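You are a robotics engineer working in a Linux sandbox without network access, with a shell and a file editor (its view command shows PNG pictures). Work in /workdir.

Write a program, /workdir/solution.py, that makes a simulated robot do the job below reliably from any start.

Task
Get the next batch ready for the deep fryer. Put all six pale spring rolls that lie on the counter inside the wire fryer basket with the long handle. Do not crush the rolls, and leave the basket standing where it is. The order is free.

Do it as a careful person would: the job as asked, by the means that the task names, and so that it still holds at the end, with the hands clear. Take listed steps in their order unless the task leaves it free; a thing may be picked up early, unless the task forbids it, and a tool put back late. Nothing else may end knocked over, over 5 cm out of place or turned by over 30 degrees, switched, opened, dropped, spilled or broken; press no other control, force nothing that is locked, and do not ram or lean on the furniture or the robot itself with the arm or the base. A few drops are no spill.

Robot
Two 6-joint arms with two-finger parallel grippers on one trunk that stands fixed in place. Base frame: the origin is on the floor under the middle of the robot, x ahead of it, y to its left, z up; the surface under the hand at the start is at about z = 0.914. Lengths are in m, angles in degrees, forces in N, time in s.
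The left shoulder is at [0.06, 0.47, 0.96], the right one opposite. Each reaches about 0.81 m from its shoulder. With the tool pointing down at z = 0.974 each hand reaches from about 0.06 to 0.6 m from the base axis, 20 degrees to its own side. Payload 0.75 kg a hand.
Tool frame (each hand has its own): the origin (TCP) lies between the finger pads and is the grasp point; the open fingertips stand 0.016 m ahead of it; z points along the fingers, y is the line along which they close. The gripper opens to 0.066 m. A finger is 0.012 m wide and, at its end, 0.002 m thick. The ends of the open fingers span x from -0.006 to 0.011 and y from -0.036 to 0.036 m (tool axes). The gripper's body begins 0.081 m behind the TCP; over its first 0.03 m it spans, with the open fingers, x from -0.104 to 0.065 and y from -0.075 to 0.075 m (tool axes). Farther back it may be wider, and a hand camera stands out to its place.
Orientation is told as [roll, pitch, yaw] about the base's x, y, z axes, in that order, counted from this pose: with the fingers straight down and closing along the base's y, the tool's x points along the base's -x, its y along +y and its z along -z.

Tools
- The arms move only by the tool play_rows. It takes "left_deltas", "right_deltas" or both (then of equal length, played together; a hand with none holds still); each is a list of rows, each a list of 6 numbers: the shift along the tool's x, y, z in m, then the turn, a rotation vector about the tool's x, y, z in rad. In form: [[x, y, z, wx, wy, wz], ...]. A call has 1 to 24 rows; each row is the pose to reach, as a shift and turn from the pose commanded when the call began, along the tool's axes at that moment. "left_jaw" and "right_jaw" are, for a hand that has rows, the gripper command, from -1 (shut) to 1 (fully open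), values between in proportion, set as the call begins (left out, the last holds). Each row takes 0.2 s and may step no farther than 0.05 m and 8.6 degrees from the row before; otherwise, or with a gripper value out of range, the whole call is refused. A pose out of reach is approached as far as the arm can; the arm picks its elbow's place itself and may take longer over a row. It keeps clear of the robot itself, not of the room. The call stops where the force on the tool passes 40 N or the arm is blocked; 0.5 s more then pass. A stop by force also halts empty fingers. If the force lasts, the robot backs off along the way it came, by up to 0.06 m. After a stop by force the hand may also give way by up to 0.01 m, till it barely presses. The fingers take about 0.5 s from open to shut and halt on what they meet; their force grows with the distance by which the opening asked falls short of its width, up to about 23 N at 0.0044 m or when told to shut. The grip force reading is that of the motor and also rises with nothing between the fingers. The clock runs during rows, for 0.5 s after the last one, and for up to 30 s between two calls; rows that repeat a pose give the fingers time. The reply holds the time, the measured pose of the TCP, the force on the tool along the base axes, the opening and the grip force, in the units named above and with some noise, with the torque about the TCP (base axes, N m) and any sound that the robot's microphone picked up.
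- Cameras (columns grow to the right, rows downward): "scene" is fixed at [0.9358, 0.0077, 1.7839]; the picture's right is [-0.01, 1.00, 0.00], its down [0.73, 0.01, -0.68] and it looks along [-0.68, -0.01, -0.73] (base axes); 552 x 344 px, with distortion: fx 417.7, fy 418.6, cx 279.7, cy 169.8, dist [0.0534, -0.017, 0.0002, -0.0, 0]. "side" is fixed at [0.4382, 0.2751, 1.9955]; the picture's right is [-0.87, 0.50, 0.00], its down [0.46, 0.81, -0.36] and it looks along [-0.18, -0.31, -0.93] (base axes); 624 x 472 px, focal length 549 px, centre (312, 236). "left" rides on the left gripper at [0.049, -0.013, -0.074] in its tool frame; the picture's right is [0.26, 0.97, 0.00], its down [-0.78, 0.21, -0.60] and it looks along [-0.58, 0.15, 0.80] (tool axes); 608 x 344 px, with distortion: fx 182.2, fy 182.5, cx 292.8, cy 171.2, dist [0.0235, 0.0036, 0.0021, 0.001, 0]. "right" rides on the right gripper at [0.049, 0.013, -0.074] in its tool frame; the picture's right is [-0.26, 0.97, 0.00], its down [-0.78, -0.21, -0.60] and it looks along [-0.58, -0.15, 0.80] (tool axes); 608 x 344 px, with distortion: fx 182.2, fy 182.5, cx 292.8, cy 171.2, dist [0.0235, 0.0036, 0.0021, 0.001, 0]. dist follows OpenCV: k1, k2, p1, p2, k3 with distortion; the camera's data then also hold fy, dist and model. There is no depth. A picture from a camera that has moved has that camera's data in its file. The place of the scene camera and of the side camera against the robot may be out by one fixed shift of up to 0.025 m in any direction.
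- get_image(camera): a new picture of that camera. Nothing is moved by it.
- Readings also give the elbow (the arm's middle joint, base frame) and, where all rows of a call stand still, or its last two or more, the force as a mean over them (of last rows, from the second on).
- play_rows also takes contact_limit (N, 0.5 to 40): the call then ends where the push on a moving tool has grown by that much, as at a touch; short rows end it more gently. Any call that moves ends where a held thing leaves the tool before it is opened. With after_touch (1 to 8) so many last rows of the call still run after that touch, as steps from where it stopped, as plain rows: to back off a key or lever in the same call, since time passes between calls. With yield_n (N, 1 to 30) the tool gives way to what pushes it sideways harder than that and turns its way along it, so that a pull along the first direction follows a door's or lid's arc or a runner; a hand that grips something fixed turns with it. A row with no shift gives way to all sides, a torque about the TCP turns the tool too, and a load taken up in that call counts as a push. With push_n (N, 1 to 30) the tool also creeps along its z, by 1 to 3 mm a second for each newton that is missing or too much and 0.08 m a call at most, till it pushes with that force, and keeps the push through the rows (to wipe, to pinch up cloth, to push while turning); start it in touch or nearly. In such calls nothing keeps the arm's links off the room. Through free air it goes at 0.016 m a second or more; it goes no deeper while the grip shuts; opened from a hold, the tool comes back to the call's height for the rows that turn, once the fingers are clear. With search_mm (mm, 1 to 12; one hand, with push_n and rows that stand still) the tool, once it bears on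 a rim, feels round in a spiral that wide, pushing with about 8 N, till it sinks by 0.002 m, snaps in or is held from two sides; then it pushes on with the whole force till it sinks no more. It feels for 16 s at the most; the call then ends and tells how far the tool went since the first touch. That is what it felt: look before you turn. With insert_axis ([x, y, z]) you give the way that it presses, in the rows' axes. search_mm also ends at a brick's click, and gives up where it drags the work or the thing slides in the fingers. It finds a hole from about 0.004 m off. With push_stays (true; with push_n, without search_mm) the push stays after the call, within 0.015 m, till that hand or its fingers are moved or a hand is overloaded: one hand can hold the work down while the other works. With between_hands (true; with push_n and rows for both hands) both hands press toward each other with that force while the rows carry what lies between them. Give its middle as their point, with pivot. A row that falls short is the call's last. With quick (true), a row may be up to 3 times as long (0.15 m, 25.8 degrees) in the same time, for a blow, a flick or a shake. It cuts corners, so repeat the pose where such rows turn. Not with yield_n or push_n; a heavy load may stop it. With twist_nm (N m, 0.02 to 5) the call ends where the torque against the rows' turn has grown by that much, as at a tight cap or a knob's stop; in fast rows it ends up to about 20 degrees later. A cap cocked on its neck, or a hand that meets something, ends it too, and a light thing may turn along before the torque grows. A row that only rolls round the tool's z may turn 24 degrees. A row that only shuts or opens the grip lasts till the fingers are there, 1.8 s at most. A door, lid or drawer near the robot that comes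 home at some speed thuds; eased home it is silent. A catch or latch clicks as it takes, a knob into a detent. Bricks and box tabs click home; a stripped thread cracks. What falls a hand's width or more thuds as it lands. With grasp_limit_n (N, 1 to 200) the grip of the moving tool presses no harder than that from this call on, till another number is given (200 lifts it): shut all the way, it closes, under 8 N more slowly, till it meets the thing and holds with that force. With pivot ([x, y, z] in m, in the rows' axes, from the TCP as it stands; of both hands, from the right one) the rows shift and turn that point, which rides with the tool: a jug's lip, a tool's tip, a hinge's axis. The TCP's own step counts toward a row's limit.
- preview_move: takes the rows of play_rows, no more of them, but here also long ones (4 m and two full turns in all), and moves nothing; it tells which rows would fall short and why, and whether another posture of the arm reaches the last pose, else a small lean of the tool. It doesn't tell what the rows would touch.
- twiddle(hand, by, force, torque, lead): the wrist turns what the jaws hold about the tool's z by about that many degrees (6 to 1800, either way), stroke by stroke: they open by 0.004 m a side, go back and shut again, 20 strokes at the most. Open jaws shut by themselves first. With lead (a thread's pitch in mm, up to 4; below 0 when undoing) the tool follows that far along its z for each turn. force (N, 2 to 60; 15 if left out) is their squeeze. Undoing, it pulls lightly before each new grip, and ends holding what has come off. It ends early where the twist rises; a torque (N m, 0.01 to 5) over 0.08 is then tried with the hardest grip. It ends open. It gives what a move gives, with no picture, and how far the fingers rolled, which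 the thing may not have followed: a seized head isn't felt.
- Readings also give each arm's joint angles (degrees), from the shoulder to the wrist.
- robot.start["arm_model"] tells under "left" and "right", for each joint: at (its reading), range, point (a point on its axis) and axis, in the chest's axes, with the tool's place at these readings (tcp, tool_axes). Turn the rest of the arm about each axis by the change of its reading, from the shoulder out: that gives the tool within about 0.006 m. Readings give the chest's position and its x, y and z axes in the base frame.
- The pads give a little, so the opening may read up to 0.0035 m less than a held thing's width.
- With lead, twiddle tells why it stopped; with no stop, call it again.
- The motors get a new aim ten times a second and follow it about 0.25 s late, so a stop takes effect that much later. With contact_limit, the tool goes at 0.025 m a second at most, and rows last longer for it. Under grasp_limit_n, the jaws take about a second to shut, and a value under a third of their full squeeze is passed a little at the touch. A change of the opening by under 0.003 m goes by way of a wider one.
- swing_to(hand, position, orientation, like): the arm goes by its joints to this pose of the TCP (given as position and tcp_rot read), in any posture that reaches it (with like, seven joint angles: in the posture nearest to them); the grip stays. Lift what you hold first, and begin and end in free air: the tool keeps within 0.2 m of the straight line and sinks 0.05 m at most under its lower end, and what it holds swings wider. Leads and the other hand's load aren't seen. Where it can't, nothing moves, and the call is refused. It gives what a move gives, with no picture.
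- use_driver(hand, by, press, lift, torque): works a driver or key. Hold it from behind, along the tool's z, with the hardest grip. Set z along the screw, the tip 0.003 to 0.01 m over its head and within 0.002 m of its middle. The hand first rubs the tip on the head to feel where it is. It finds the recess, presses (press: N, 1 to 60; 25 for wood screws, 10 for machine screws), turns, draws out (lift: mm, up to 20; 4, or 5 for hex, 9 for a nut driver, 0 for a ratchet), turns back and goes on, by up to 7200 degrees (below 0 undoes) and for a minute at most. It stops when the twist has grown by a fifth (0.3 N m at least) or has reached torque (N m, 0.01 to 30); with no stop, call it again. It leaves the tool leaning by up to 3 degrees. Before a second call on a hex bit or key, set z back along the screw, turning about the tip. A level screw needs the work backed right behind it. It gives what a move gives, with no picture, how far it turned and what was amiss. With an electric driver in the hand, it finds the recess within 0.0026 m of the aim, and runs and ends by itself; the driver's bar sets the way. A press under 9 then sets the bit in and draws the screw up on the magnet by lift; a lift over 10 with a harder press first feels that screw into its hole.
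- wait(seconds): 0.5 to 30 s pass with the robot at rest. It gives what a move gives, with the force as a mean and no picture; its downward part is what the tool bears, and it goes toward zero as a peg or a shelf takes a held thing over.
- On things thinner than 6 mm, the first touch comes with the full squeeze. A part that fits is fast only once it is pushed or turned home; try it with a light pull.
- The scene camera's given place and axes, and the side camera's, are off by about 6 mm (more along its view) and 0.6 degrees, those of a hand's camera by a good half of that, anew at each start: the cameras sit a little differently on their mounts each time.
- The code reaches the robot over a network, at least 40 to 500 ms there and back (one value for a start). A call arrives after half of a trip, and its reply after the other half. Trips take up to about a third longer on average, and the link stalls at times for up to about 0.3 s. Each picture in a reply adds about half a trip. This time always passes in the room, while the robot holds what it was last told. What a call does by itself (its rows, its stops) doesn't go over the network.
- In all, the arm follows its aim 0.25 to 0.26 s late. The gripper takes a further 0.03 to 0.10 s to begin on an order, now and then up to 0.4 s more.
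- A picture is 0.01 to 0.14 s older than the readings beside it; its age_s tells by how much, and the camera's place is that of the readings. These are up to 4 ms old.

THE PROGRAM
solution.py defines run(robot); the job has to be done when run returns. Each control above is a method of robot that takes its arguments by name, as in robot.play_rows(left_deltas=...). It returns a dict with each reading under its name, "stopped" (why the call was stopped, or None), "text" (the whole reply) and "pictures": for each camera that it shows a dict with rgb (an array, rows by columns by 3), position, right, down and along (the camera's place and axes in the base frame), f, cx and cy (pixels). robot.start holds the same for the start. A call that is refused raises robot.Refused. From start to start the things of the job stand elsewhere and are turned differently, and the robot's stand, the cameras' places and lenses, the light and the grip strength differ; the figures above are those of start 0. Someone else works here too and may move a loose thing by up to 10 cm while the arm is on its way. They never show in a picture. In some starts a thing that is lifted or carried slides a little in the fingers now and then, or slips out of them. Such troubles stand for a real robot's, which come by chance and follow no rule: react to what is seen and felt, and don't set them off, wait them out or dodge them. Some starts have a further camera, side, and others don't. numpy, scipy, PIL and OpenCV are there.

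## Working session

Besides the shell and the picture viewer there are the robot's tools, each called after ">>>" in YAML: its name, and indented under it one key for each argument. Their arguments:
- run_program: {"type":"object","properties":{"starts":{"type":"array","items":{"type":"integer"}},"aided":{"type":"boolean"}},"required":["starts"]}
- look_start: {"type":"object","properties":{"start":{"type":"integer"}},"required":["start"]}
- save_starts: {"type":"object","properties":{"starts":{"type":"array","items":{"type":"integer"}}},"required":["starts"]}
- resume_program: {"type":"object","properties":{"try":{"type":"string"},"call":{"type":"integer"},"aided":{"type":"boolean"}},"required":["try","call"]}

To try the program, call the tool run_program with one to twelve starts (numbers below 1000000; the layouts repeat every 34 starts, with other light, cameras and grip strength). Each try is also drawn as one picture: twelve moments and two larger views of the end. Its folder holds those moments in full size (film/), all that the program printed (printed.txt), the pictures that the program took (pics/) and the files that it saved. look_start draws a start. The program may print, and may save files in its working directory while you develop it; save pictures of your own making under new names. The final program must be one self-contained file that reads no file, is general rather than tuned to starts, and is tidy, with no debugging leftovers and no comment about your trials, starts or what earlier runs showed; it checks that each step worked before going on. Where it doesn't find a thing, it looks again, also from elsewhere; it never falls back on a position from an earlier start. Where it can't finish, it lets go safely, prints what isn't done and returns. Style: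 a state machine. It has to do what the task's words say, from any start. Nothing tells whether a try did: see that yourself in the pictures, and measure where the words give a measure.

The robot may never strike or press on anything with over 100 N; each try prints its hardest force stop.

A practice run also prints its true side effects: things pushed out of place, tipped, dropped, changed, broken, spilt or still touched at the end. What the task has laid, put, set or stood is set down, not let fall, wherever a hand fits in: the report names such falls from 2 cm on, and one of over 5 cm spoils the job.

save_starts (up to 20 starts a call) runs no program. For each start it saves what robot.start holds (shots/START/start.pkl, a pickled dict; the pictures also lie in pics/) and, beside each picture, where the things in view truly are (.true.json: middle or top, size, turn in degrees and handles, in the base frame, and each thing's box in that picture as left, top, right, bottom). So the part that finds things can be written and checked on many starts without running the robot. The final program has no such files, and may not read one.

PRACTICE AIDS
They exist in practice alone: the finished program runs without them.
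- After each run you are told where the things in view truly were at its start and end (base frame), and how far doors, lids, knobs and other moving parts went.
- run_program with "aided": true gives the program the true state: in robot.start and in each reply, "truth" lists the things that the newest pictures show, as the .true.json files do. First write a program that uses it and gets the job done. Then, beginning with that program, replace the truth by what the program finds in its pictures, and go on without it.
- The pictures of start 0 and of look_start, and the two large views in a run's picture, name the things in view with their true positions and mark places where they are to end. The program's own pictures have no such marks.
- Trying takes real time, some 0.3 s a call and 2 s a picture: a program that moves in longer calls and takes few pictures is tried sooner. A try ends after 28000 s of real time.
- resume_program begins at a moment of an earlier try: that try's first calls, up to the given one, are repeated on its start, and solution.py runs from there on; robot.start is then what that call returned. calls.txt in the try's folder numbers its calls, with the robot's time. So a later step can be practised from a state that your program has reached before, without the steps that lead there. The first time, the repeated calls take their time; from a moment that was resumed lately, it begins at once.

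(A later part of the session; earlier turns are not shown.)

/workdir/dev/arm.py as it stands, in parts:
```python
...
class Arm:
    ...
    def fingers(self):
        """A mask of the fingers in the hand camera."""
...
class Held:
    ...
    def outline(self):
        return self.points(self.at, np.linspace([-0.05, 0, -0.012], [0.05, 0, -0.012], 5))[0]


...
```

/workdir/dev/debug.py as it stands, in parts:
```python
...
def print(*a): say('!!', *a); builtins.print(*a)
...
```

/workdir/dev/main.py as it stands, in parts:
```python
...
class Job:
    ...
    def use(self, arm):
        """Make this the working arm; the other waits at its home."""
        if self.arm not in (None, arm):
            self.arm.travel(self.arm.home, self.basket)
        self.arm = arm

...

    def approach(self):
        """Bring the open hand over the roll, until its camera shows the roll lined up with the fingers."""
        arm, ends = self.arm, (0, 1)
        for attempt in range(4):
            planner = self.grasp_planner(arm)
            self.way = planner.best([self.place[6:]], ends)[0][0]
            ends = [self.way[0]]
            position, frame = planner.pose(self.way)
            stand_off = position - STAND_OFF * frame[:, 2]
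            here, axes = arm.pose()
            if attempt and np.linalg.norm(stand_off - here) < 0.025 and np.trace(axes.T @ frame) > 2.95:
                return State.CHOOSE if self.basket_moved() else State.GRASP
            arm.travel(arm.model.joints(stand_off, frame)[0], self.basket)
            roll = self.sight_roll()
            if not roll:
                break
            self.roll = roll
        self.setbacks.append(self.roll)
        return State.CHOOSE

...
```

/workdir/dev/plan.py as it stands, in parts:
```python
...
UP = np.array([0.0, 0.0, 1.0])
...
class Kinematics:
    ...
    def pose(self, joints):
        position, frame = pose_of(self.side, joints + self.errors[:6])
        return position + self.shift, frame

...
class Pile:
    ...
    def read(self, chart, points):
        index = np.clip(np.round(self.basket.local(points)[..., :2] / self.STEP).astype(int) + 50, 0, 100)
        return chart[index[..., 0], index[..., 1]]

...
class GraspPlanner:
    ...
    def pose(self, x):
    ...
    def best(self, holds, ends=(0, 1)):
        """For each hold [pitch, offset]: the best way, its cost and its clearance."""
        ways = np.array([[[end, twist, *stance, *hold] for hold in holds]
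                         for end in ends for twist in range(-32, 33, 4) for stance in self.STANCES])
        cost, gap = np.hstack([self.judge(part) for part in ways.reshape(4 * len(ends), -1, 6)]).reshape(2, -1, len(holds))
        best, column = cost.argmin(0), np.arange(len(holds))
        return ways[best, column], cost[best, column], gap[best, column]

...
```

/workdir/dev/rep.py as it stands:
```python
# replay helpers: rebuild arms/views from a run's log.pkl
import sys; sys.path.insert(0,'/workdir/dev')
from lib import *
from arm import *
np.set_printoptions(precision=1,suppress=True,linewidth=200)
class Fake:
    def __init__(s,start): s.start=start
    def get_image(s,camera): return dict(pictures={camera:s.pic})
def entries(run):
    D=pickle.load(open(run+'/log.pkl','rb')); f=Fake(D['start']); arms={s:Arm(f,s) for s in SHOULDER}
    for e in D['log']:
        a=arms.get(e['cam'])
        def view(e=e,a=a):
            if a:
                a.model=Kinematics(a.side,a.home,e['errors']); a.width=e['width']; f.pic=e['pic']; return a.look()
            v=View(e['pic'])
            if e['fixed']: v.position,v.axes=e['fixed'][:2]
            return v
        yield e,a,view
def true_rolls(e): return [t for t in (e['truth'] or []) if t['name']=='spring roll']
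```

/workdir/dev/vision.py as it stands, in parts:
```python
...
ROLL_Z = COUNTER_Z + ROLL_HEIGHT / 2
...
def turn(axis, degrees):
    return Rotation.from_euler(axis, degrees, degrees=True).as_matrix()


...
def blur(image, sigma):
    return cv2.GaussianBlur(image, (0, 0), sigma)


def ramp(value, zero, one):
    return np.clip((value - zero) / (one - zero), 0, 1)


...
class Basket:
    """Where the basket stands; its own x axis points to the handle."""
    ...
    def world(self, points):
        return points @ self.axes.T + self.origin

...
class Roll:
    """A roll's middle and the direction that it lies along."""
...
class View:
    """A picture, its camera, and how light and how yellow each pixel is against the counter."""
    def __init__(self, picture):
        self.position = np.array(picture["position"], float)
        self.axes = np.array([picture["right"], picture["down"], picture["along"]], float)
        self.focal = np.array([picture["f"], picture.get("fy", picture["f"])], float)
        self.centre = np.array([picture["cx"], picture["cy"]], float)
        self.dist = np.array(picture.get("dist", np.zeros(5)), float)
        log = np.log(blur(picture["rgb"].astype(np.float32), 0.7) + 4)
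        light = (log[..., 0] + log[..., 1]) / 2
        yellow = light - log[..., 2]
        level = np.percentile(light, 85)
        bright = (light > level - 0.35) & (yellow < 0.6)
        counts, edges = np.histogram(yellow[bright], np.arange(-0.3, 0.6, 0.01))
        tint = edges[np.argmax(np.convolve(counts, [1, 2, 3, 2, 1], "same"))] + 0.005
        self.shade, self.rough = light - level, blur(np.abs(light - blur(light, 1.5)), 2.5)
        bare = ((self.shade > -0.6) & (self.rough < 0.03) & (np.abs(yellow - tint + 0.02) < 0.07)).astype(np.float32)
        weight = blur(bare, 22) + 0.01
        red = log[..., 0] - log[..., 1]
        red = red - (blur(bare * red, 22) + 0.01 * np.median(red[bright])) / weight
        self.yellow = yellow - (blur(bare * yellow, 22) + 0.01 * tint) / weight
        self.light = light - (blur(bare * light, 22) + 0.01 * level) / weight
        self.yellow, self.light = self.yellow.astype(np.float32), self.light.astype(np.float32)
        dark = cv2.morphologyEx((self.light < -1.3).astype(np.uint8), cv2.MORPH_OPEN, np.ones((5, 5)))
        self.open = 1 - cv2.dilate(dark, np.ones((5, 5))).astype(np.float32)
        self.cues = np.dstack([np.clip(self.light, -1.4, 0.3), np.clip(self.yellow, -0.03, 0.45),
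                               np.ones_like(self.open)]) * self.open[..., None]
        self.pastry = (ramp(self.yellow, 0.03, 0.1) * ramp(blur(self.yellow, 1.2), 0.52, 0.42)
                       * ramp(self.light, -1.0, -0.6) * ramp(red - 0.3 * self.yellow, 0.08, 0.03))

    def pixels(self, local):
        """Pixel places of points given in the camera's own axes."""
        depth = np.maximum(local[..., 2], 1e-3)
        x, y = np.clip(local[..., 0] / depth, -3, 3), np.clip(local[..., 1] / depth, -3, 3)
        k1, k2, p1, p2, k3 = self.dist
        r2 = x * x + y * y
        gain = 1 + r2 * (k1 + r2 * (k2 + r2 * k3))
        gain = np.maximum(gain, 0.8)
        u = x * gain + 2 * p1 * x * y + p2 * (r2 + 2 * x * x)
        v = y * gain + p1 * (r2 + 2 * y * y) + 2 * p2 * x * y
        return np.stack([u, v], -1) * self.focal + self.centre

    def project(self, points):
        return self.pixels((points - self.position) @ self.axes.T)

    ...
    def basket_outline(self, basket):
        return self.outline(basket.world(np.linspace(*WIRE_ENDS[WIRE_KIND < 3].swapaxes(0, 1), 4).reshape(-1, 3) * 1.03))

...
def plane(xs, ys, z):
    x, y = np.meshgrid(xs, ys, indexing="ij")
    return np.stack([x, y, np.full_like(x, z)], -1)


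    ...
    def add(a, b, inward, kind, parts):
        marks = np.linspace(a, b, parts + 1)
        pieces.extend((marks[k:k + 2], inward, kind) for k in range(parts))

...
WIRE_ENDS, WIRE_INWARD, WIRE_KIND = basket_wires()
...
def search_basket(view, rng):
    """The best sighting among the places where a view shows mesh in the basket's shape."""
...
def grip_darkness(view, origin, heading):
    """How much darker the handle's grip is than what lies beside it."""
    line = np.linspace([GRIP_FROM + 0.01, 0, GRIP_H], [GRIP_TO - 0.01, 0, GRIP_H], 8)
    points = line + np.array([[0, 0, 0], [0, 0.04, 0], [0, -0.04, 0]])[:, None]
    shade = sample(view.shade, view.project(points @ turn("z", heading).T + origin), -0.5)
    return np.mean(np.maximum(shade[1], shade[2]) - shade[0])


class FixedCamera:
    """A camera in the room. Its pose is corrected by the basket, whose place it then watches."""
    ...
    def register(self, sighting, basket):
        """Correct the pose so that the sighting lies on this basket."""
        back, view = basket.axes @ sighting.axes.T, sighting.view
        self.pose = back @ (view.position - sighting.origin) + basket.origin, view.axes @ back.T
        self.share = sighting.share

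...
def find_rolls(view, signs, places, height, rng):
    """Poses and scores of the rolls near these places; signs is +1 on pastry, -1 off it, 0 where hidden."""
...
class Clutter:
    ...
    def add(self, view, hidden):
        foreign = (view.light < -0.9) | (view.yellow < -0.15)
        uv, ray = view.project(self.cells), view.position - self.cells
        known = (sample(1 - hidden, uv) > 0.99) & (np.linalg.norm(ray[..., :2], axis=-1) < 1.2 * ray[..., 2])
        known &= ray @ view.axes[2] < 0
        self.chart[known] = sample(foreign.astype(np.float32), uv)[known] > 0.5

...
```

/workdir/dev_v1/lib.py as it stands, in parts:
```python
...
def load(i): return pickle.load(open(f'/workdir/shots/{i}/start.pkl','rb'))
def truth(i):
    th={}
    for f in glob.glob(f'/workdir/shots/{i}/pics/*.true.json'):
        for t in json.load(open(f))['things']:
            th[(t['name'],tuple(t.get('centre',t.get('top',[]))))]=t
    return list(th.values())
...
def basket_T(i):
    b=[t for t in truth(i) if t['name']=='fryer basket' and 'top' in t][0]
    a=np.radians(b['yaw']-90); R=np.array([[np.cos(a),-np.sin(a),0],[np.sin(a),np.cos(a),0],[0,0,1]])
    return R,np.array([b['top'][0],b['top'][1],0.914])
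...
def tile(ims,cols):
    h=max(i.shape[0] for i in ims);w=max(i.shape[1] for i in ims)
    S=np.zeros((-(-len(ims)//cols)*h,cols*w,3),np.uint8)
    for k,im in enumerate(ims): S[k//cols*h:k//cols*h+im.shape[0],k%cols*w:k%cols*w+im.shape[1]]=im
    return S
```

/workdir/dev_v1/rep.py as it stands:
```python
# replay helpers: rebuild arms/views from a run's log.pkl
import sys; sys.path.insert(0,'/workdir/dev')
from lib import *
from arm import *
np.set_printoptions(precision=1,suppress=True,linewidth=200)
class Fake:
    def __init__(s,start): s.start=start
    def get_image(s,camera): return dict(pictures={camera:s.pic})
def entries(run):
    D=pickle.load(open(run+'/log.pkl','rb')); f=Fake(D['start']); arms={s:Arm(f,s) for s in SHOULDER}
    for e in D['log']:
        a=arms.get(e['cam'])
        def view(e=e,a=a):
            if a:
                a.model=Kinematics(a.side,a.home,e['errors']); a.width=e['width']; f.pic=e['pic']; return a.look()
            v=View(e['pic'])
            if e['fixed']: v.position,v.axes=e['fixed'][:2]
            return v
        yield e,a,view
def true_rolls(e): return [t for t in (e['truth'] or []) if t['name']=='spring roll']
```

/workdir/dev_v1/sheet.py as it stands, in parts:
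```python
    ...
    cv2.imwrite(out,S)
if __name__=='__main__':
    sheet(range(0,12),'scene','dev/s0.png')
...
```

View /workdir/dev/c.png

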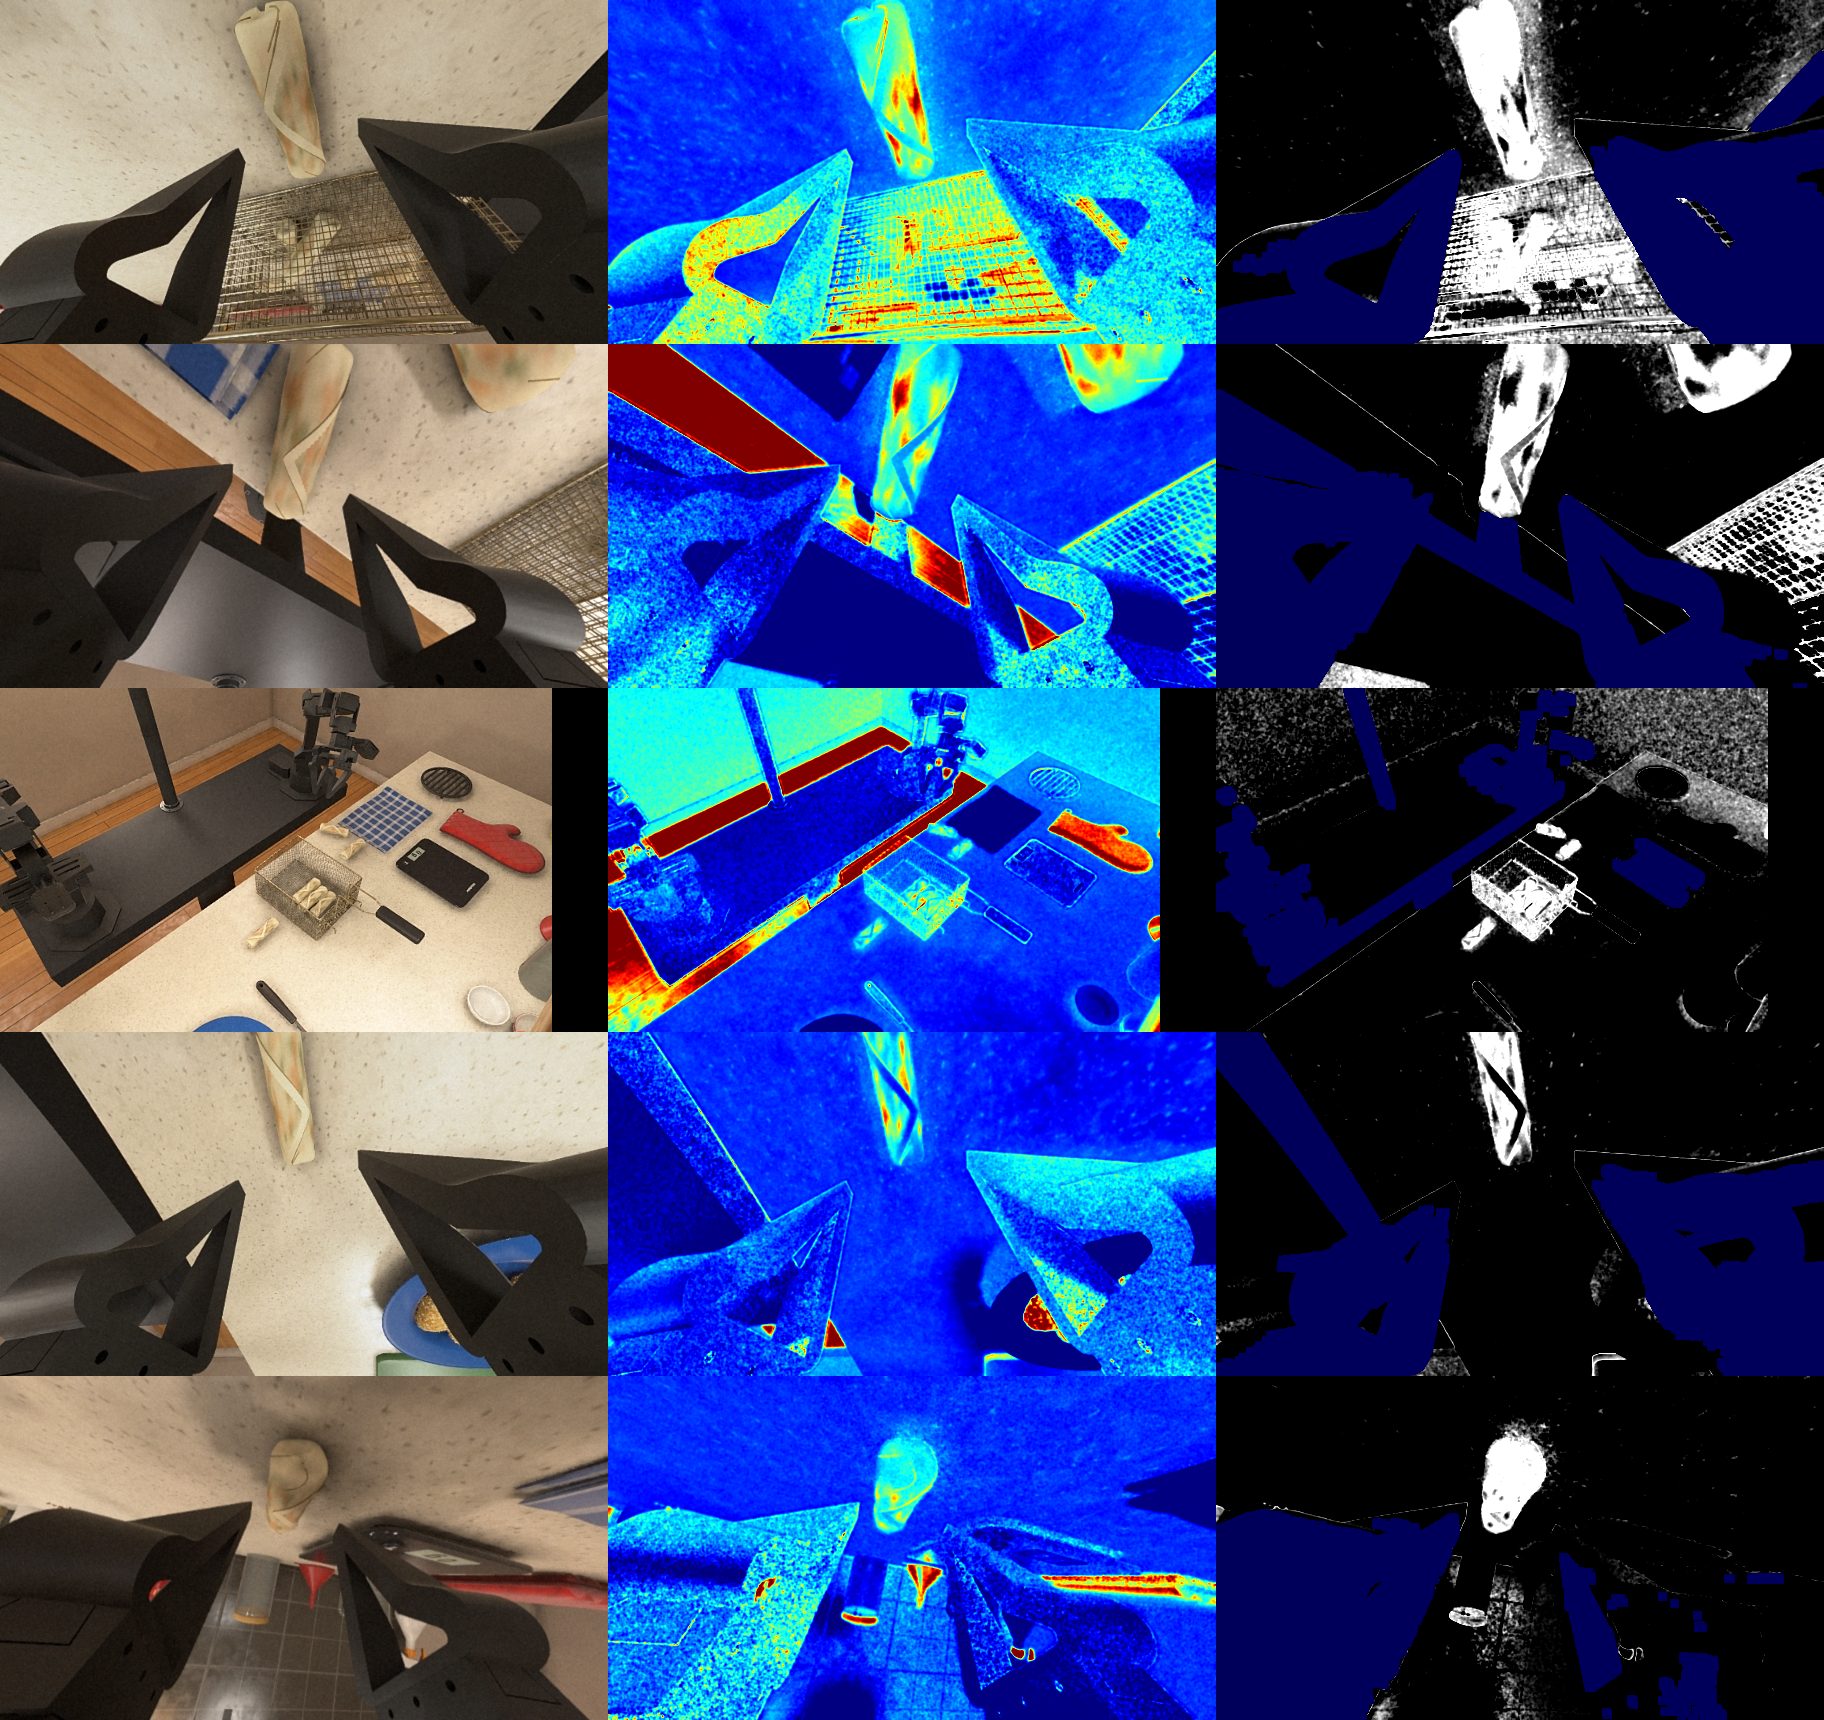

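```bash
cd /workdir && cat > dev/t_close.py <<'E'
from rep import *
import time, os
rng=np.random.default_rng(0)
def dataset():
    out=[]
    for run in ['010_start0','011_start0','012_start2','012_start6','012_start25']:
        for e,a,view in entries('runs/'+run):
            if a and e['state'] in('grasp','approach') and true_rolls(e) and not(run[:3]=='011' and e['n']>220) and not (run[:3]=='010' and 150<e['n']<290):
                v=view(); p,R=a.model.pose(v.joints)
                t=min(true_rolls(e),key=lambda t:np.linalg.norm(np.array(t['centre'])-p-R[:,2]*.05))
                rgb=e['pic']['rgb']; log=np.log(blur(rgb.astype(np.float32),.7)+4); v.red=log[...,0]-log[...,1]
                v.red=v.red-np.median(v.red[(np.abs(v.light)<.25)&(np.abs(v.yellow)<.04)])
                out.append((run[:3]+':%d'%e['n'],v,Basket(*e['basket']),a.fingers(),Roll(t['centre'],t['yaw']),e['state'],rgb))
    return out
def body(L,W,H,z0=0):
    a=np.linspace(0,2*np.pi,12,endpoint=False)
    ring=np.column_stack([0*a,np.cos(a)*W/2,np.sin(a)*H/2])
    return np.vstack([ring*k+[s*(L/2-d),0,0] for s in(-1,1) for k,d in((1,.006),(.7,0))])+[0,0,z0]
def fit(v,signs,roll,B):
    def gain(x):
        return cv2.sumElems(v.outline(B@turn('z',x[2]).T+[x[0],x[1],ROLL_Z])*signs)[0]
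    x=np.array([*roll.centre[:2],roll.heading]); best=gain(x)
    for size in np.geomspace(1,.12,400):
        y=x+rng.normal(size=3)*[.007,.007,8]*size; g=gain(y)
        if g>best: x,best=y,g
    return x
if __name__=='__main__':
    D=dataset(); print(len(D))
    # pixel statistics
    X=[];Y=[]
    for name,v,b,f,t,st,rgb in D:
        T=lambda B:v.outline(B@turn('z',t.heading).T+t.centre)
        ok=(v.open*(1-f)*(1-v.basket_outline(b)))>0
        inner=(T(body(.088,.018,.016))>0)&ok; ring=(T(body(.125,.055,.035))>0)&(T(body(.108,.036,.028))==0)&ok
        F=np.dstack([v.yellow,v.light,v.red])
        for m,y in((inner,1),(ring,0)):
            s=F[m]; s=s[rng.integers(len(s),size=400)]; X.append(s); Y+=[y]*400
    X=np.vstack(X);Y=np.array(Y)
    import matplotlib; matplotlib.use('Agg'); import matplotlib.pyplot as plt
    fig,ax=plt.subplots(1,2,figsize=(16,7))
    for y,c in((0,'b'),(1,'r')):
        ax[0].plot(X[Y==y,0],X[Y==y,1],c+',',alpha=.5); ax[1].plot(X[Y==y,0],X[Y==y,2],c+',',alpha=.5)
    ax[0].axis([-.15,.9,-1.4,.3]);ax[1].axis([-.15,.9,-.15,.5]); ax[0].grid();ax[1].grid(); fig.savefig('dev/c.png')
E
python3 dev/t_close.py
```

```text
93Traceback (most recent call last):
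  File "/workdir/dev/t_close.py", line 39, in <module>
    import matplotlib; matplotlib.use('Agg'); import matplotlib.pyplot as plt
    ^^^^^^^^^^^^^^^^^
ModuleNotFoundError: No module named 'matplotlib'
```

```bash
cd /workdir && python3 - <<'E'
s=open('dev/t_close.py').read()
s=s[:s.index("    import matplotlib")]+'''    ims=[]
    for j,rng_ in((1,(-1.4,.3)),(2,(-.15,.5))):
        im=np.zeros((170,210,3))
        for y,c in((0,0),(1,2)):
            h=np.histogram2d(X[Y==y,j],X[Y==y,0],bins=(170,210),range=(rng_,(-.15,.9)))[0]; im[...,c]=np.log1p(h)/np.log1p(40)*255
        im=cv2.resize(np.clip(im[::-1],0,255).astype(np.uint8),None,fx=4,fy=4,interpolation=0)
        for t in np.arange(-.1,.9,.1): u=int((t+.15)/1.05*840); im[:,u,1]=90; cv2.putText(im,'%.1f'%t,(u,675),0,.4,(0,255,0))
        for t in np.arange(-1.4,.5,.1):
            if rng_[0]<t<rng_[1]: u=int((rng_[1]-t)/(rng_[1]-rng_[0])*679); im[u,:,1]=90; cv2.putText(im,'%.1f'%t,(0,u),0,.4,(0,255,0))
        ims.append(im)
    cv2.imwrite('dev/c.png',np.hstack(ims))
'''
open('dev/t_close.py','w').write(s)
E
python3 dev/t_close.py
```

```text
93
```

View /workdir/dev/c.png

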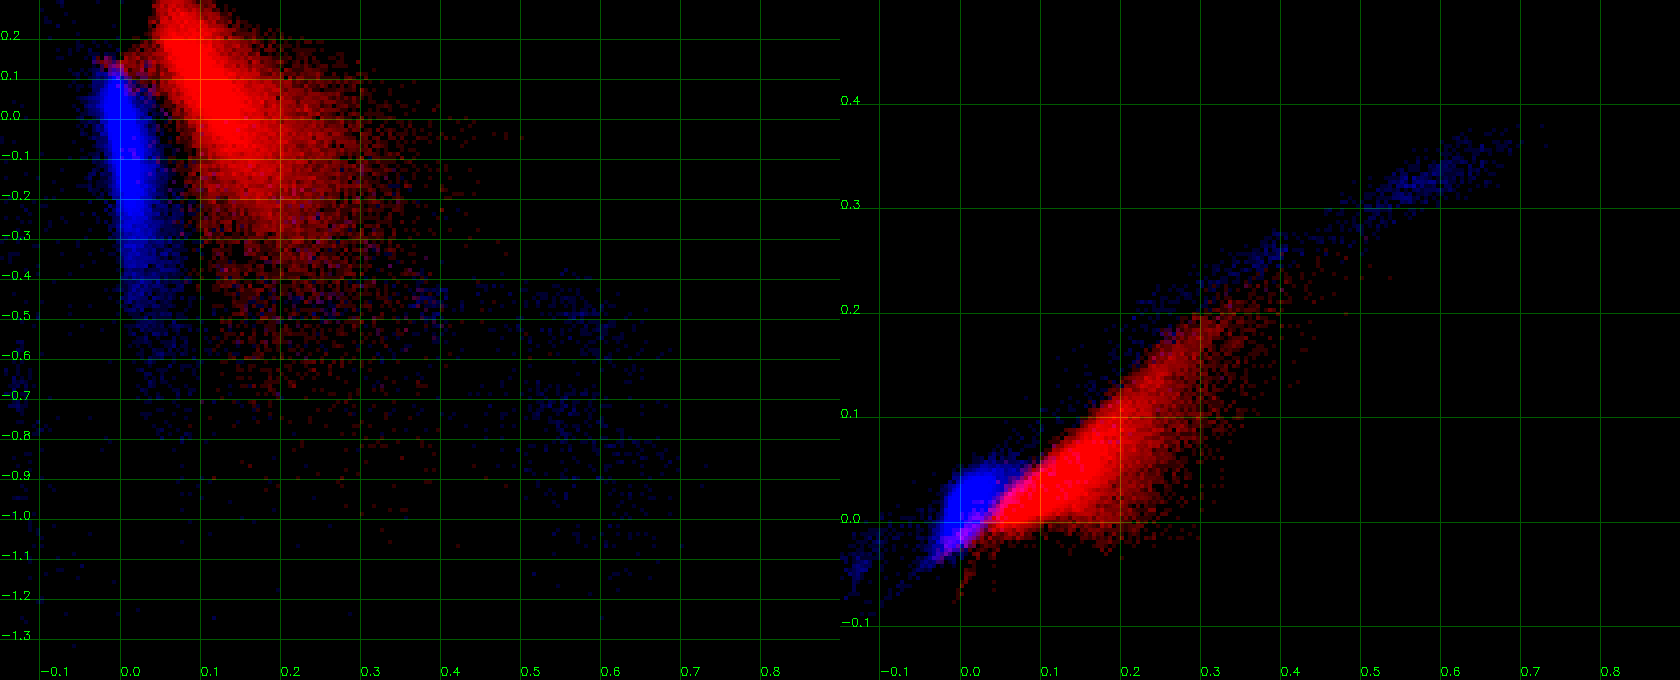

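```bash
cd /workdir && cat > dev/t_close2.py <<'E'
from t_close import *
D=dataset()
def signs_of(v,b,f,mode):
    if mode==0: p=v.pastry
    else: p=ramp(v.yellow+.13*np.clip(v.light,-.5,.3),.025,.06)*ramp(blur(v.yellow,1.2),.52,.42)*ramp(v.light,-1,-.7)*ramp(v.red-.55*v.yellow,.07,.04)
    return ((2*p-1)*v.open*(1-np.maximum(v.basket_outline(b),f))).astype(np.float32)
for mode,shape in [(0,(.098,.028,.024)),(1,(.098,.028,.024)),(1,(.1,.026,.024)),(1,(.096,.026,.024)),(1,(.098,.028,.024,.002)),(1,(.098,.025,.022,.002))]:
    B=body(*shape); E=[]; t0=time.time()
    for name,v,b,f,t,st,rgb in D[::1]:
        s=signs_of(v,b,f,mode); x=fit(v,s,Roll(t.centre+[*rng.normal(size=2)*.005,0],t.heading+rng.normal()*4),B)
        m=v.outline(B@turn('z',x[2]).T+[x[0],x[1],ROLL_Z]); big=v.outline((B*[1.2,1.7,1.7])@turn('z',x[2]).T+[x[0],x[1],ROLL_Z])-m
        al=t.along*np.sign(t.along@(t.centre-v.position))   # away from camera
        d=np.r_[x[:2]-t.centre[:2],0]
        E.append((d@al*1e3,d@np.cross(UP,al)*1e3,x[2]-t.heading,(m*s).sum()/(m*np.abs(s)).sum(),(big*s).sum()/(big*np.abs(s)).sum(),(m*s).sum()/m.sum()))
    E=np.array(E); np.set_printoptions(precision=2)
    print(mode,shape,'mean',E.mean(0),'std',E.std(0)[:3],'min',E.min(0),'max',E.max(0),'%.2fs'%((time.time()-t0)/len(D)))
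E
python3 dev/t_close2.py
```

```text
0 (0.098, 0.028, 0.024) mean [-0.02  0.07 -0.28  0.84 -0.9   0.68] std [3.41 1.81 1.34] min [-12.2   -3.98  -5.35   0.55  -1.     0.35] max [ 7.79  5.18  3.04  0.96 -0.33  0.9 ] 0.12s
1 (0.098, 0.028, 0.024) mean [ 0.15  0.01 -0.28  0.95 -0.87  0.91] std [2.74 1.67 1.07] min [-6.88 -3.8  -3.7   0.74 -1.    0.62] max [ 6.73  4.71  2.57  1.   -0.68  1.  ] 0.15s
1 (0.1, 0.026, 0.024) mean [ 0.44  0.14 -0.04  0.96 -0.77  0.93] std [2.76 1.7  1.25] min [-6.51 -3.94 -2.9   0.77 -1.    0.68] max [ 5.03  4.01  3.45  1.   -0.48  1.  ] 0.17s
1 (0.096, 0.026, 0.024) mean [-0.73  0.16 -0.24  0.97 -0.74  0.93] std [3.61 1.77 1.7 ] min [-20.74  -4.42  -7.71   0.61  -1.     0.58] max [ 5.43  3.67  3.32  1.   -0.42  1.  ] 0.18s
1 (0.098, 0.028, 0.024, 0.002) mean [-0.44  0.12 -0.25  0.93 -0.9   0.89] std [3.16 2.01 1.76] min [-9.82 -4.8  -6.24  0.69 -1.    0.57] max [ 9.01  8.42 10.65  1.   -0.74  1.  ] 0.20s
1 (0.098, 0.025, 0.022, 0.002) mean [-0.76  0.13 -0.13  0.96 -0.73  0.93] std [3.21 1.96 1.43] min [-11.69  -4.09  -3.23   0.77  -1.     0.71] max [ 5.58  5.36  4.27  1.   -0.43  1.  ] 0.17s
```

```bash
cd /workdir && python3 - <<'E'
v=open('dev/vision.py').read()
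v=v.replace('''        self.pastry = (ramp(self.yellow''','''        self.red = red
        self.pastry = (ramp(self.yellow''')
open('dev/vision.py','w').write(v)
E
cat > dev/t_rolls2.py <<'E'
from rep import *
import os
np.set_printoptions(precision=2)
rng=np.random.default_rng(0)
P=plane(np.arange(0.15, 0.85, 0.006), np.arange(-0.65, 0.65, 0.006), ROLL_Z).reshape(-1, 3)
if not os.path.exists('dev/reg.pkl'):
    reg={}
    for i in range(34):
        R,t=basket_T(i); b=Basket(t[0],t[1],np.degrees(np.arctan2(R[1,0],R[0,0])))
        for c in('scene','side'):
            v=View(load(i)['pictures'][c]); s=search_basket(v,rng); f=FixedCamera(None,c,rng); f.register(s,b); reg[i,c]=(f.pose,(t[0],t[1],b.heading),s.share,grip_darkness(v,s.origin,s.basket.heading),grip_darkness(v,s.origin,s.basket.heading+180))
    pickle.dump(reg,open('dev/reg.pkl','wb'))
reg=pickle.load(open('dev/reg.pkl','rb'))
print('grip',np.sort([r[3] for r in reg.values()])[:12],'flip-grip',np.sort([r[4]-r[3] for r in reg.values()])[-6:],'share',np.sort([r[2] for r in reg.values()])[:8])
modes={'old':lambda v:v.pastry,
 'A':lambda v:ramp(v.yellow+.13*np.clip(v.light,-.5,.3),.025,.06)*ramp(blur(v.yellow,1.2),.52,.42)*ramp(v.light,-1,-.7)*ramp(v.red-.55*v.yellow,.07,.04),
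 'B':lambda v:ramp(v.yellow+.13*np.clip(v.light,-.5,.3),.02,.07)*ramp(blur(v.yellow,1.2),.52,.42)*ramp(v.light,-1,-.6)*ramp(v.red-.45*v.yellow,.07,.03)}
V={k:View(load(k[0])['pictures'][k[1]]) for k in reg}
for name,f in modes.items():
    good=[];bad=[];miss=[]
    for (i,c),(pose,b,*_) in reg.items():
        v=V[i,c]; v.position,v.axes=pose; b=Basket(*b); s=((2*f(v)-1)*v.open*(1-v.basket_outline(b))).astype(np.float32)
        ray=v.position-P; F=find_rolls(v,s,P[(np.linalg.norm(ray[:,:2],axis=1)<1.8*ray[:,2])],ROLL_Z,rng)
        T=[t for t in truth(i) if t['name']=='spring roll']; C=np.array([t['centre'] for t in T]); hit=set()
        for r in F:
            d=np.linalg.norm(C[:,:2]-r.centre[:2],axis=1)
            if d.min()<.025: good.append((r.score,d.min()*1e3)); hit.add(d.argmin())
            else: bad.append((round(r.score,2),i,c,r.centre[:2].round(2).tolist()))
        miss+=[(i,c)]*(6-len(hit))
    good=np.array(good); print(name,'true score pct',np.percentile(good[:,0],[0,2,5,10,50]),'err',np.percentile(good[:,1],[50,90,100]),'missed',len(miss),miss,'\n   false',sorted(bad)[::-1][:7])
E
python3 dev/t_rolls2.py
```

```text
grip [0.   0.   0.15 0.34 0.51 0.77 0.78 0.79 0.81 0.82 0.82 0.86] flip-grip [-0.64 -0.32 -0.31 -0.04  0.2   0.42] share [0.43 0.43 0.45 0.5  0.51 0.56 0.56 0.59]
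old true score pct [0.42 0.48 0.59 0.64 0.78] err [ 4.19  8.08 21.91] missed 11 [(9, 'scene'), (10, 'scene'), (10, 'scene'), (10, 'scene'), (10, 'scene'), (12, 'scene'), (12, 'scene'), (15, 'scene'), (16, 'scene'), (17, 'scene'), (25, 'scene')] 
   false [(np.float32(0.88), 10, 'scene', [0.68, 0.22]), (np.float32(0.83), 10, 'scene', [0.5, 0.23]), (np.float32(0.77), 10, 'scene', [0.4, 0.21]), (np.float32(0.53), 13, 'scene', [0.83, -0.23]), (np.float32(0.53), 7, 'side', [0.74, -0.61]), (np.float32(0.49), 13, 'scene', [0.74, -0.63]), (np.float32(0.46), 5, 'scene', [0.68, -0.66])]
A true score pct [0.44 0.53 0.64 0.74 0.9 ] err [ 3.52  7.44 22.67] missed 9 [(9, 'scene'), (10, 'scene'), (10, 'scene'), (10, 'scene'), (10, 'scene'), (12, 'scene'), (15, 'scene'), (16, 'scene'), (25, 'scene')] 
   false [(np.float32(0.95), 10, 'scene', [0.68, 0.22]), (np.float32(0.95), 10, 'scene', [0.5, 0.23]), (np.float32(0.9), 10, 'scene', [0.39, 0.21]), (np.float32(0.66), 9, 'scene', [0.51, 0.3]), (np.float32(0.59), 13, 'scene', [0.83, -0.23]), (np.float32(0.58), 13, 'side', [0.23, 0.15]), (np.float32(0.58), 4, 'side', [0.29, 0.2])]
B true score pct [0.42 0.52 0.66 0.73 0.89] err [ 3.6   7.27 23.79] missed 9 [(9, 'scene'), (10, 'scene'), (10, 'scene'), (10, 'scene'), (10, 'scene'), (12, 'scene'), (15, 'scene'), (16, 'scene'), (25, 'scene')] 
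   false [(np.float32(0.94), 10, 'scene', [0.68, 0.22]), (np.float32(0.94), 10, 'scene', [0.5, 0.23]), (np.float32(0.89), 10, 'scene', [0.4, 0.21]), (np.float32(0.62), 9, 'scene', [0.51, 0.3]), (np.float32(0.54), 13, 'scene', [0.83, -0.23]), (np.float32(0.47), 13, 'side', [0.71, -0.43]), (np.float32(0.46), 18, 'side', [0.76, -0.47])]
```

```bash
cd /workdir && python3 - <<'E'
v=open('dev/vision.py').read()
old=v[v.index("        self.red = red\n"):v.index("    def pixels(self, local):")]
v=v.replace(old,'''        self.pastry = (ramp(self.yellow + 0.13 * np.clip(self.light, -0.5, 0.3), 0.02, 0.07) * ramp(self.light, -1.0, -0.6)
                       * ramp(blur(self.yellow, 1.2), 0.52, 0.42) * ramp(red - 0.48 * self.yellow, 0.07, 0.03))

''')
open('dev/vision.py','w').write(v)
E
cat > dev/t_glob2.py <<'E'
from rep import *
import time
from multiprocessing import Pool
np.set_printoptions(precision=2)
def job(i):
    R,t=basket_T(i); h=np.degrees(np.arctan2(R[1,0],R[0,0])); v=View(load(i)['pictures'][sys.argv[1]]); out=[]
    for k in range(int(sys.argv[2])):
        s=search_basket(v,np.random.default_rng(k)); out.append((s.share,s.found,*((s.origin-t)*1e3),s.basket.heading-h))
    out=np.array(out); best=out[out[:,1].argmax()]
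    bad=out[np.linalg.norm(out[:,2:4]-best[2:4],axis=1)>15]
    return '%d best %s spread %s'%(i,best,np.ptp(out[:,2:],axis=0).round())+('' if not len(bad) else '\n   BAD %s'%bad)
t0=time.time()
with Pool(2) as p: print('\n'.join(p.map(job,range(34))))
print(time.time()-t0)
E
OMP_NUM_THREADS=1 python3 dev/t_glob2.py scene 6; python3 - <<'E'
import sys; sys.path.insert(0,'/workdir/dev')
from lib import *
cv2.imwrite('/workdir/dev/c.png',tile([load(i)['pictures']['scene']['rgb'][:,:,::-1] for i in (10,9,12,25,13,15)],3))
E
```

```text
0 best [  0.7   27.9  -12.76  -5.63  -3.84  -0.07] spread [2. 1. 3. 0.]
1 best [  0.7   26.82 -10.98  -3.72  22.76  -0.32] spread [27.  4. 45.  0.]
   BAD [[  0.67  26.13 -38.47   0.04 -22.09  -0.24]
 [  0.67  26.3  -38.38   0.21 -21.89  -0.52]
 [  0.67  26.14 -38.17   0.25 -21.23  -0.35]
 [  0.67  26.21 -36.44   0.62 -18.61  -0.33]
 [  0.66  26.08 -36.16   0.64 -18.77  -0.41]]
2 best [  0.62  26.06 -20.68   3.43 -21.18   1.11] spread [1. 1. 2. 0.]
3 best [  0.68  26.64  -6.84 -22.14   2.43   0.97] spread [1. 1. 3. 0.]
4 best [  0.56  24.01 -15.87  -6.    -3.87   0.19] spread [1. 1. 1. 0.]
5 best [  0.63  23.07  -8.32 -13.14  22.59  -1.78] spread [2. 1. 3. 0.]
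6 best [  0.7   27.9   -4.48  -3.26 -10.85   0.14] spread [1. 2. 3. 0.]
7 best [  0.68  27.54  10.92  -4.22 -23.34  -0.57] spread [1. 1. 2. 0.]
8 best [ 0.75 29.14 -3.88 -0.09 -4.39  0.39] spread [0. 1. 0. 0.]
9 best [ 0.64 25.18  2.04  1.8  -8.13  1.06] spread [2. 3. 5. 0.]
10 best [  0.43  17.82 -27.2   11.67   2.42   1.54] spread [1. 1. 1. 0.]
11 best [ 0.81 31.8  31.09  1.61 -5.37 -0.93] spread [1. 1. 2. 0.]
12 best [  0.69  25.44   6.21 -13.38   4.71   0.38] spread [1. 3. 2. 0.]
13 best [  0.63  26.87  12.97   2.03 -11.51  -0.29] spread [3. 2. 3. 0.]
14 best [  0.72  28.11  -3.52 -23.6  -18.62   0.41] spread [1. 1. 3. 0.]
15 best [ 0.57 20.06 14.58 -5.33 -0.44 -1.42] spread [2. 2. 3. 0.]
16 best [ 0.61 23.67 -8.16 10.59 -3.94  0.  ] spread [1. 3. 5. 0.]
17 best [  0.69  27.84 -18.42  -8.93   2.17  -0.34] spread [1. 1. 2. 0.]
18 best [  0.7   27.07  16.1    4.01 -16.97   0.43] spread [1. 1. 1. 0.]
19 best [ 0.63 25.78 -5.52 -9.17 -3.59  0.2 ] spread [1. 1. 1. 1.]
20 best [ 0.66 27.09 -5.01 -5.08 10.52  0.6 ] spread [1. 1. 2. 1.]
21 best [ 0.65 26.92 21.19 10.88  1.5  -0.5 ] spread [1. 1. 2. 0.]
22 best [  0.52  21.34 -20.31  21.39  -1.93  -0.59] spread [1. 1. 2. 0.]
23 best [  0.52  20.61 -17.74  14.7  -23.75  -0.09] spread [2. 1. 3. 0.]
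24 best [  0.65  25.48  14.22  -0.95 -17.91  -1.53] spread [2. 1. 4. 0.]
25 best [ 0.43 17.53  2.05 12.46 -7.76  0.33] spread [1. 1. 2. 0.]
26 best [ 0.65 24.52 -2.04  4.05 -1.97 -0.44] spread [1. 1. 2. 0.]
27 best [  0.72  28.43  -9.65  10.05 -17.06   2.23] spread [1. 2. 2. 0.]
28 best [  0.69  28.32  -1.43 -13.04  -8.67   1.26] spread [1. 1. 2. 0.]
29 best [  0.45  18.39 -19.34 -15.15 -11.39  -0.22] spread [2. 3. 3. 2.]
30 best [  0.79  28.67 -26.96  -1.67 -23.52  -1.26] spread [2. 1. 4. 0.]
31 best [ 0.59 25.   -9.75 -8.5  -1.55 -0.57] spread [1. 4. 4. 0.]
32 best [ 0.81 35.11 22.22  1.85  1.89 -0.6 ] spread [1. 1. 2. 0.]
33 best [  0.63  22.97  -2.42 -23.62 -17.4    0.72] spread [1. 0. 3. 0.]
210.853581905365
```

View /workdir/dev/c.png

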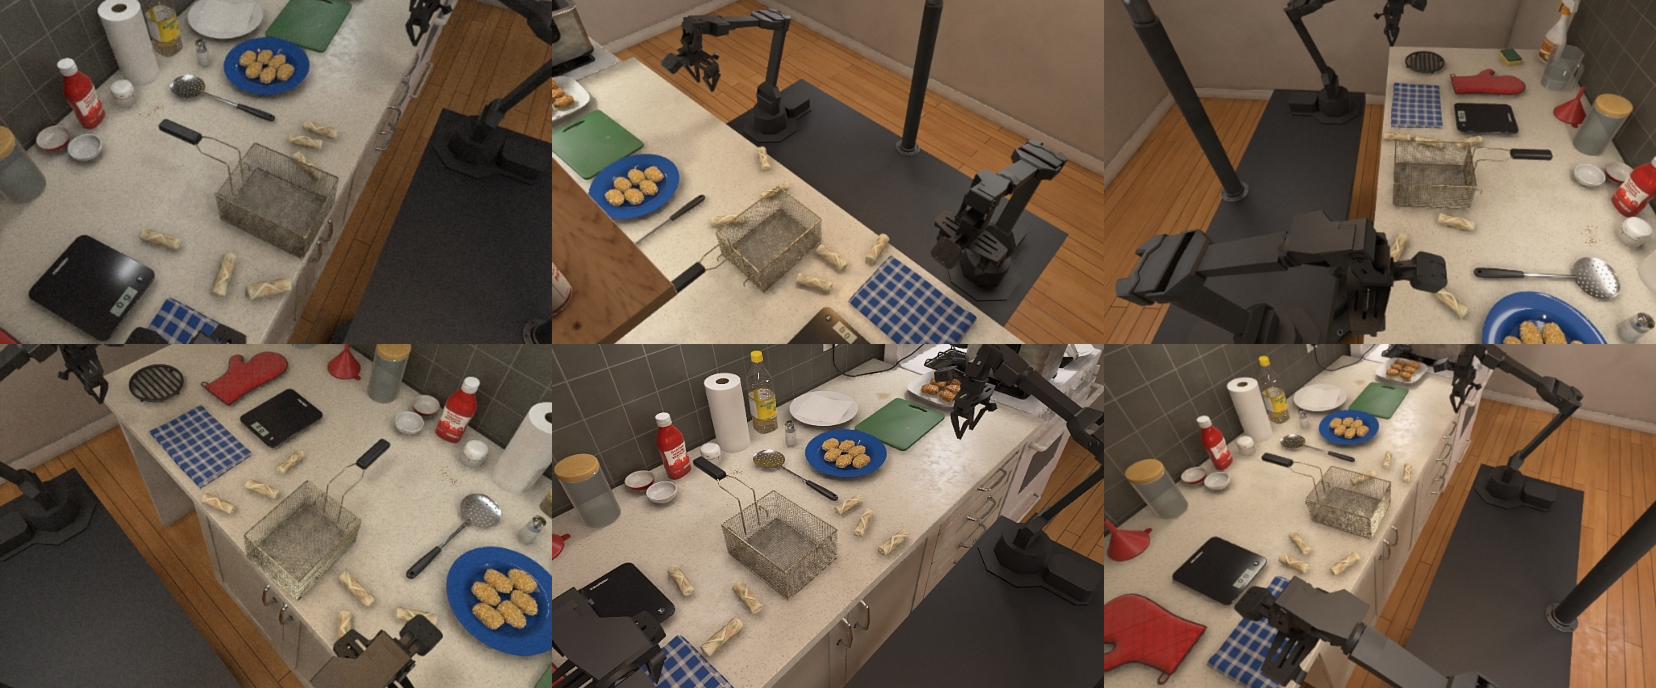

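```bash
cd /workdir && cat > dev/t_reg.py <<'E'
from rep import *
reg=pickle.load(open('dev/reg.pkl','rb'))
ims=[]
for i in (10,25,29,1):
    pic=load(i)['pictures']['scene']; v=View(pic); pose,b,*_=reg[i,'scene']; b=Basket(*b); c=v.project(b.origin+[0,0,.05]).astype(int)
    k=4; im=cv2.resize(pic['rgb'][:,:,::-1],None,fx=k,fy=k,interpolation=cv2.INTER_CUBIC)
    print(i,v.position,(pose[0]-v.position)*1e3,np.degrees(Rotation.from_matrix(pose[1].T@v.axes).as_rotvec()),v.focal,v.dist)
    v.position,v.axes=pose
    for a,bb in b.world(WIRE_ENDS): cv2.line(im,*[tuple(((v.project(p)+.5)*k).astype(int).tolist()) for p in (a,bb)],(0,255,0),1)
    for t in truth(i):
        if t['name']=='spring roll': cv2.circle(im,tuple(((v.project(np.array(t['centre']))+.5)*k).astype(int).tolist()),4,(0,0,255),-1)
    ims.append(im[max(c[1]-100,0)*k:(c[1]+110)*k,max(c[0]-115,0)*k:(c[0]+115)*k])
cv2.imwrite('dev/c.png',tile(ims,2))
E
python3 dev/t_reg.py
```

```text
10 [0.2 0.5 1.9] [ 39.1 -16.   -3.6] [ 0.4  0.1 -1.3] [437.5 438.5] [ 0.1 -0.   0.  -0.   0. ]
25 [ 0.1 -0.5  1.9] [-3.2 -2.5 13.9] [-0.4  0.2 -0.5] [442.8 443.8] [ 0.1 -0.   0.  -0.   0. ]
29 [0.9 0.4 1.7] [30.6 15.1  3.5] [-0.3  0.6 -0.5] [402.3 403.1] [ 0.1 -0.   0.  -0.   0. ]
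1 [ 0.9 -0.   1.9] [36.7  4.7 19.7] [-0.2 -0.   0.2] [436.9 437.8] [ 0.1 -0.   0.  -0.   0. ]
```

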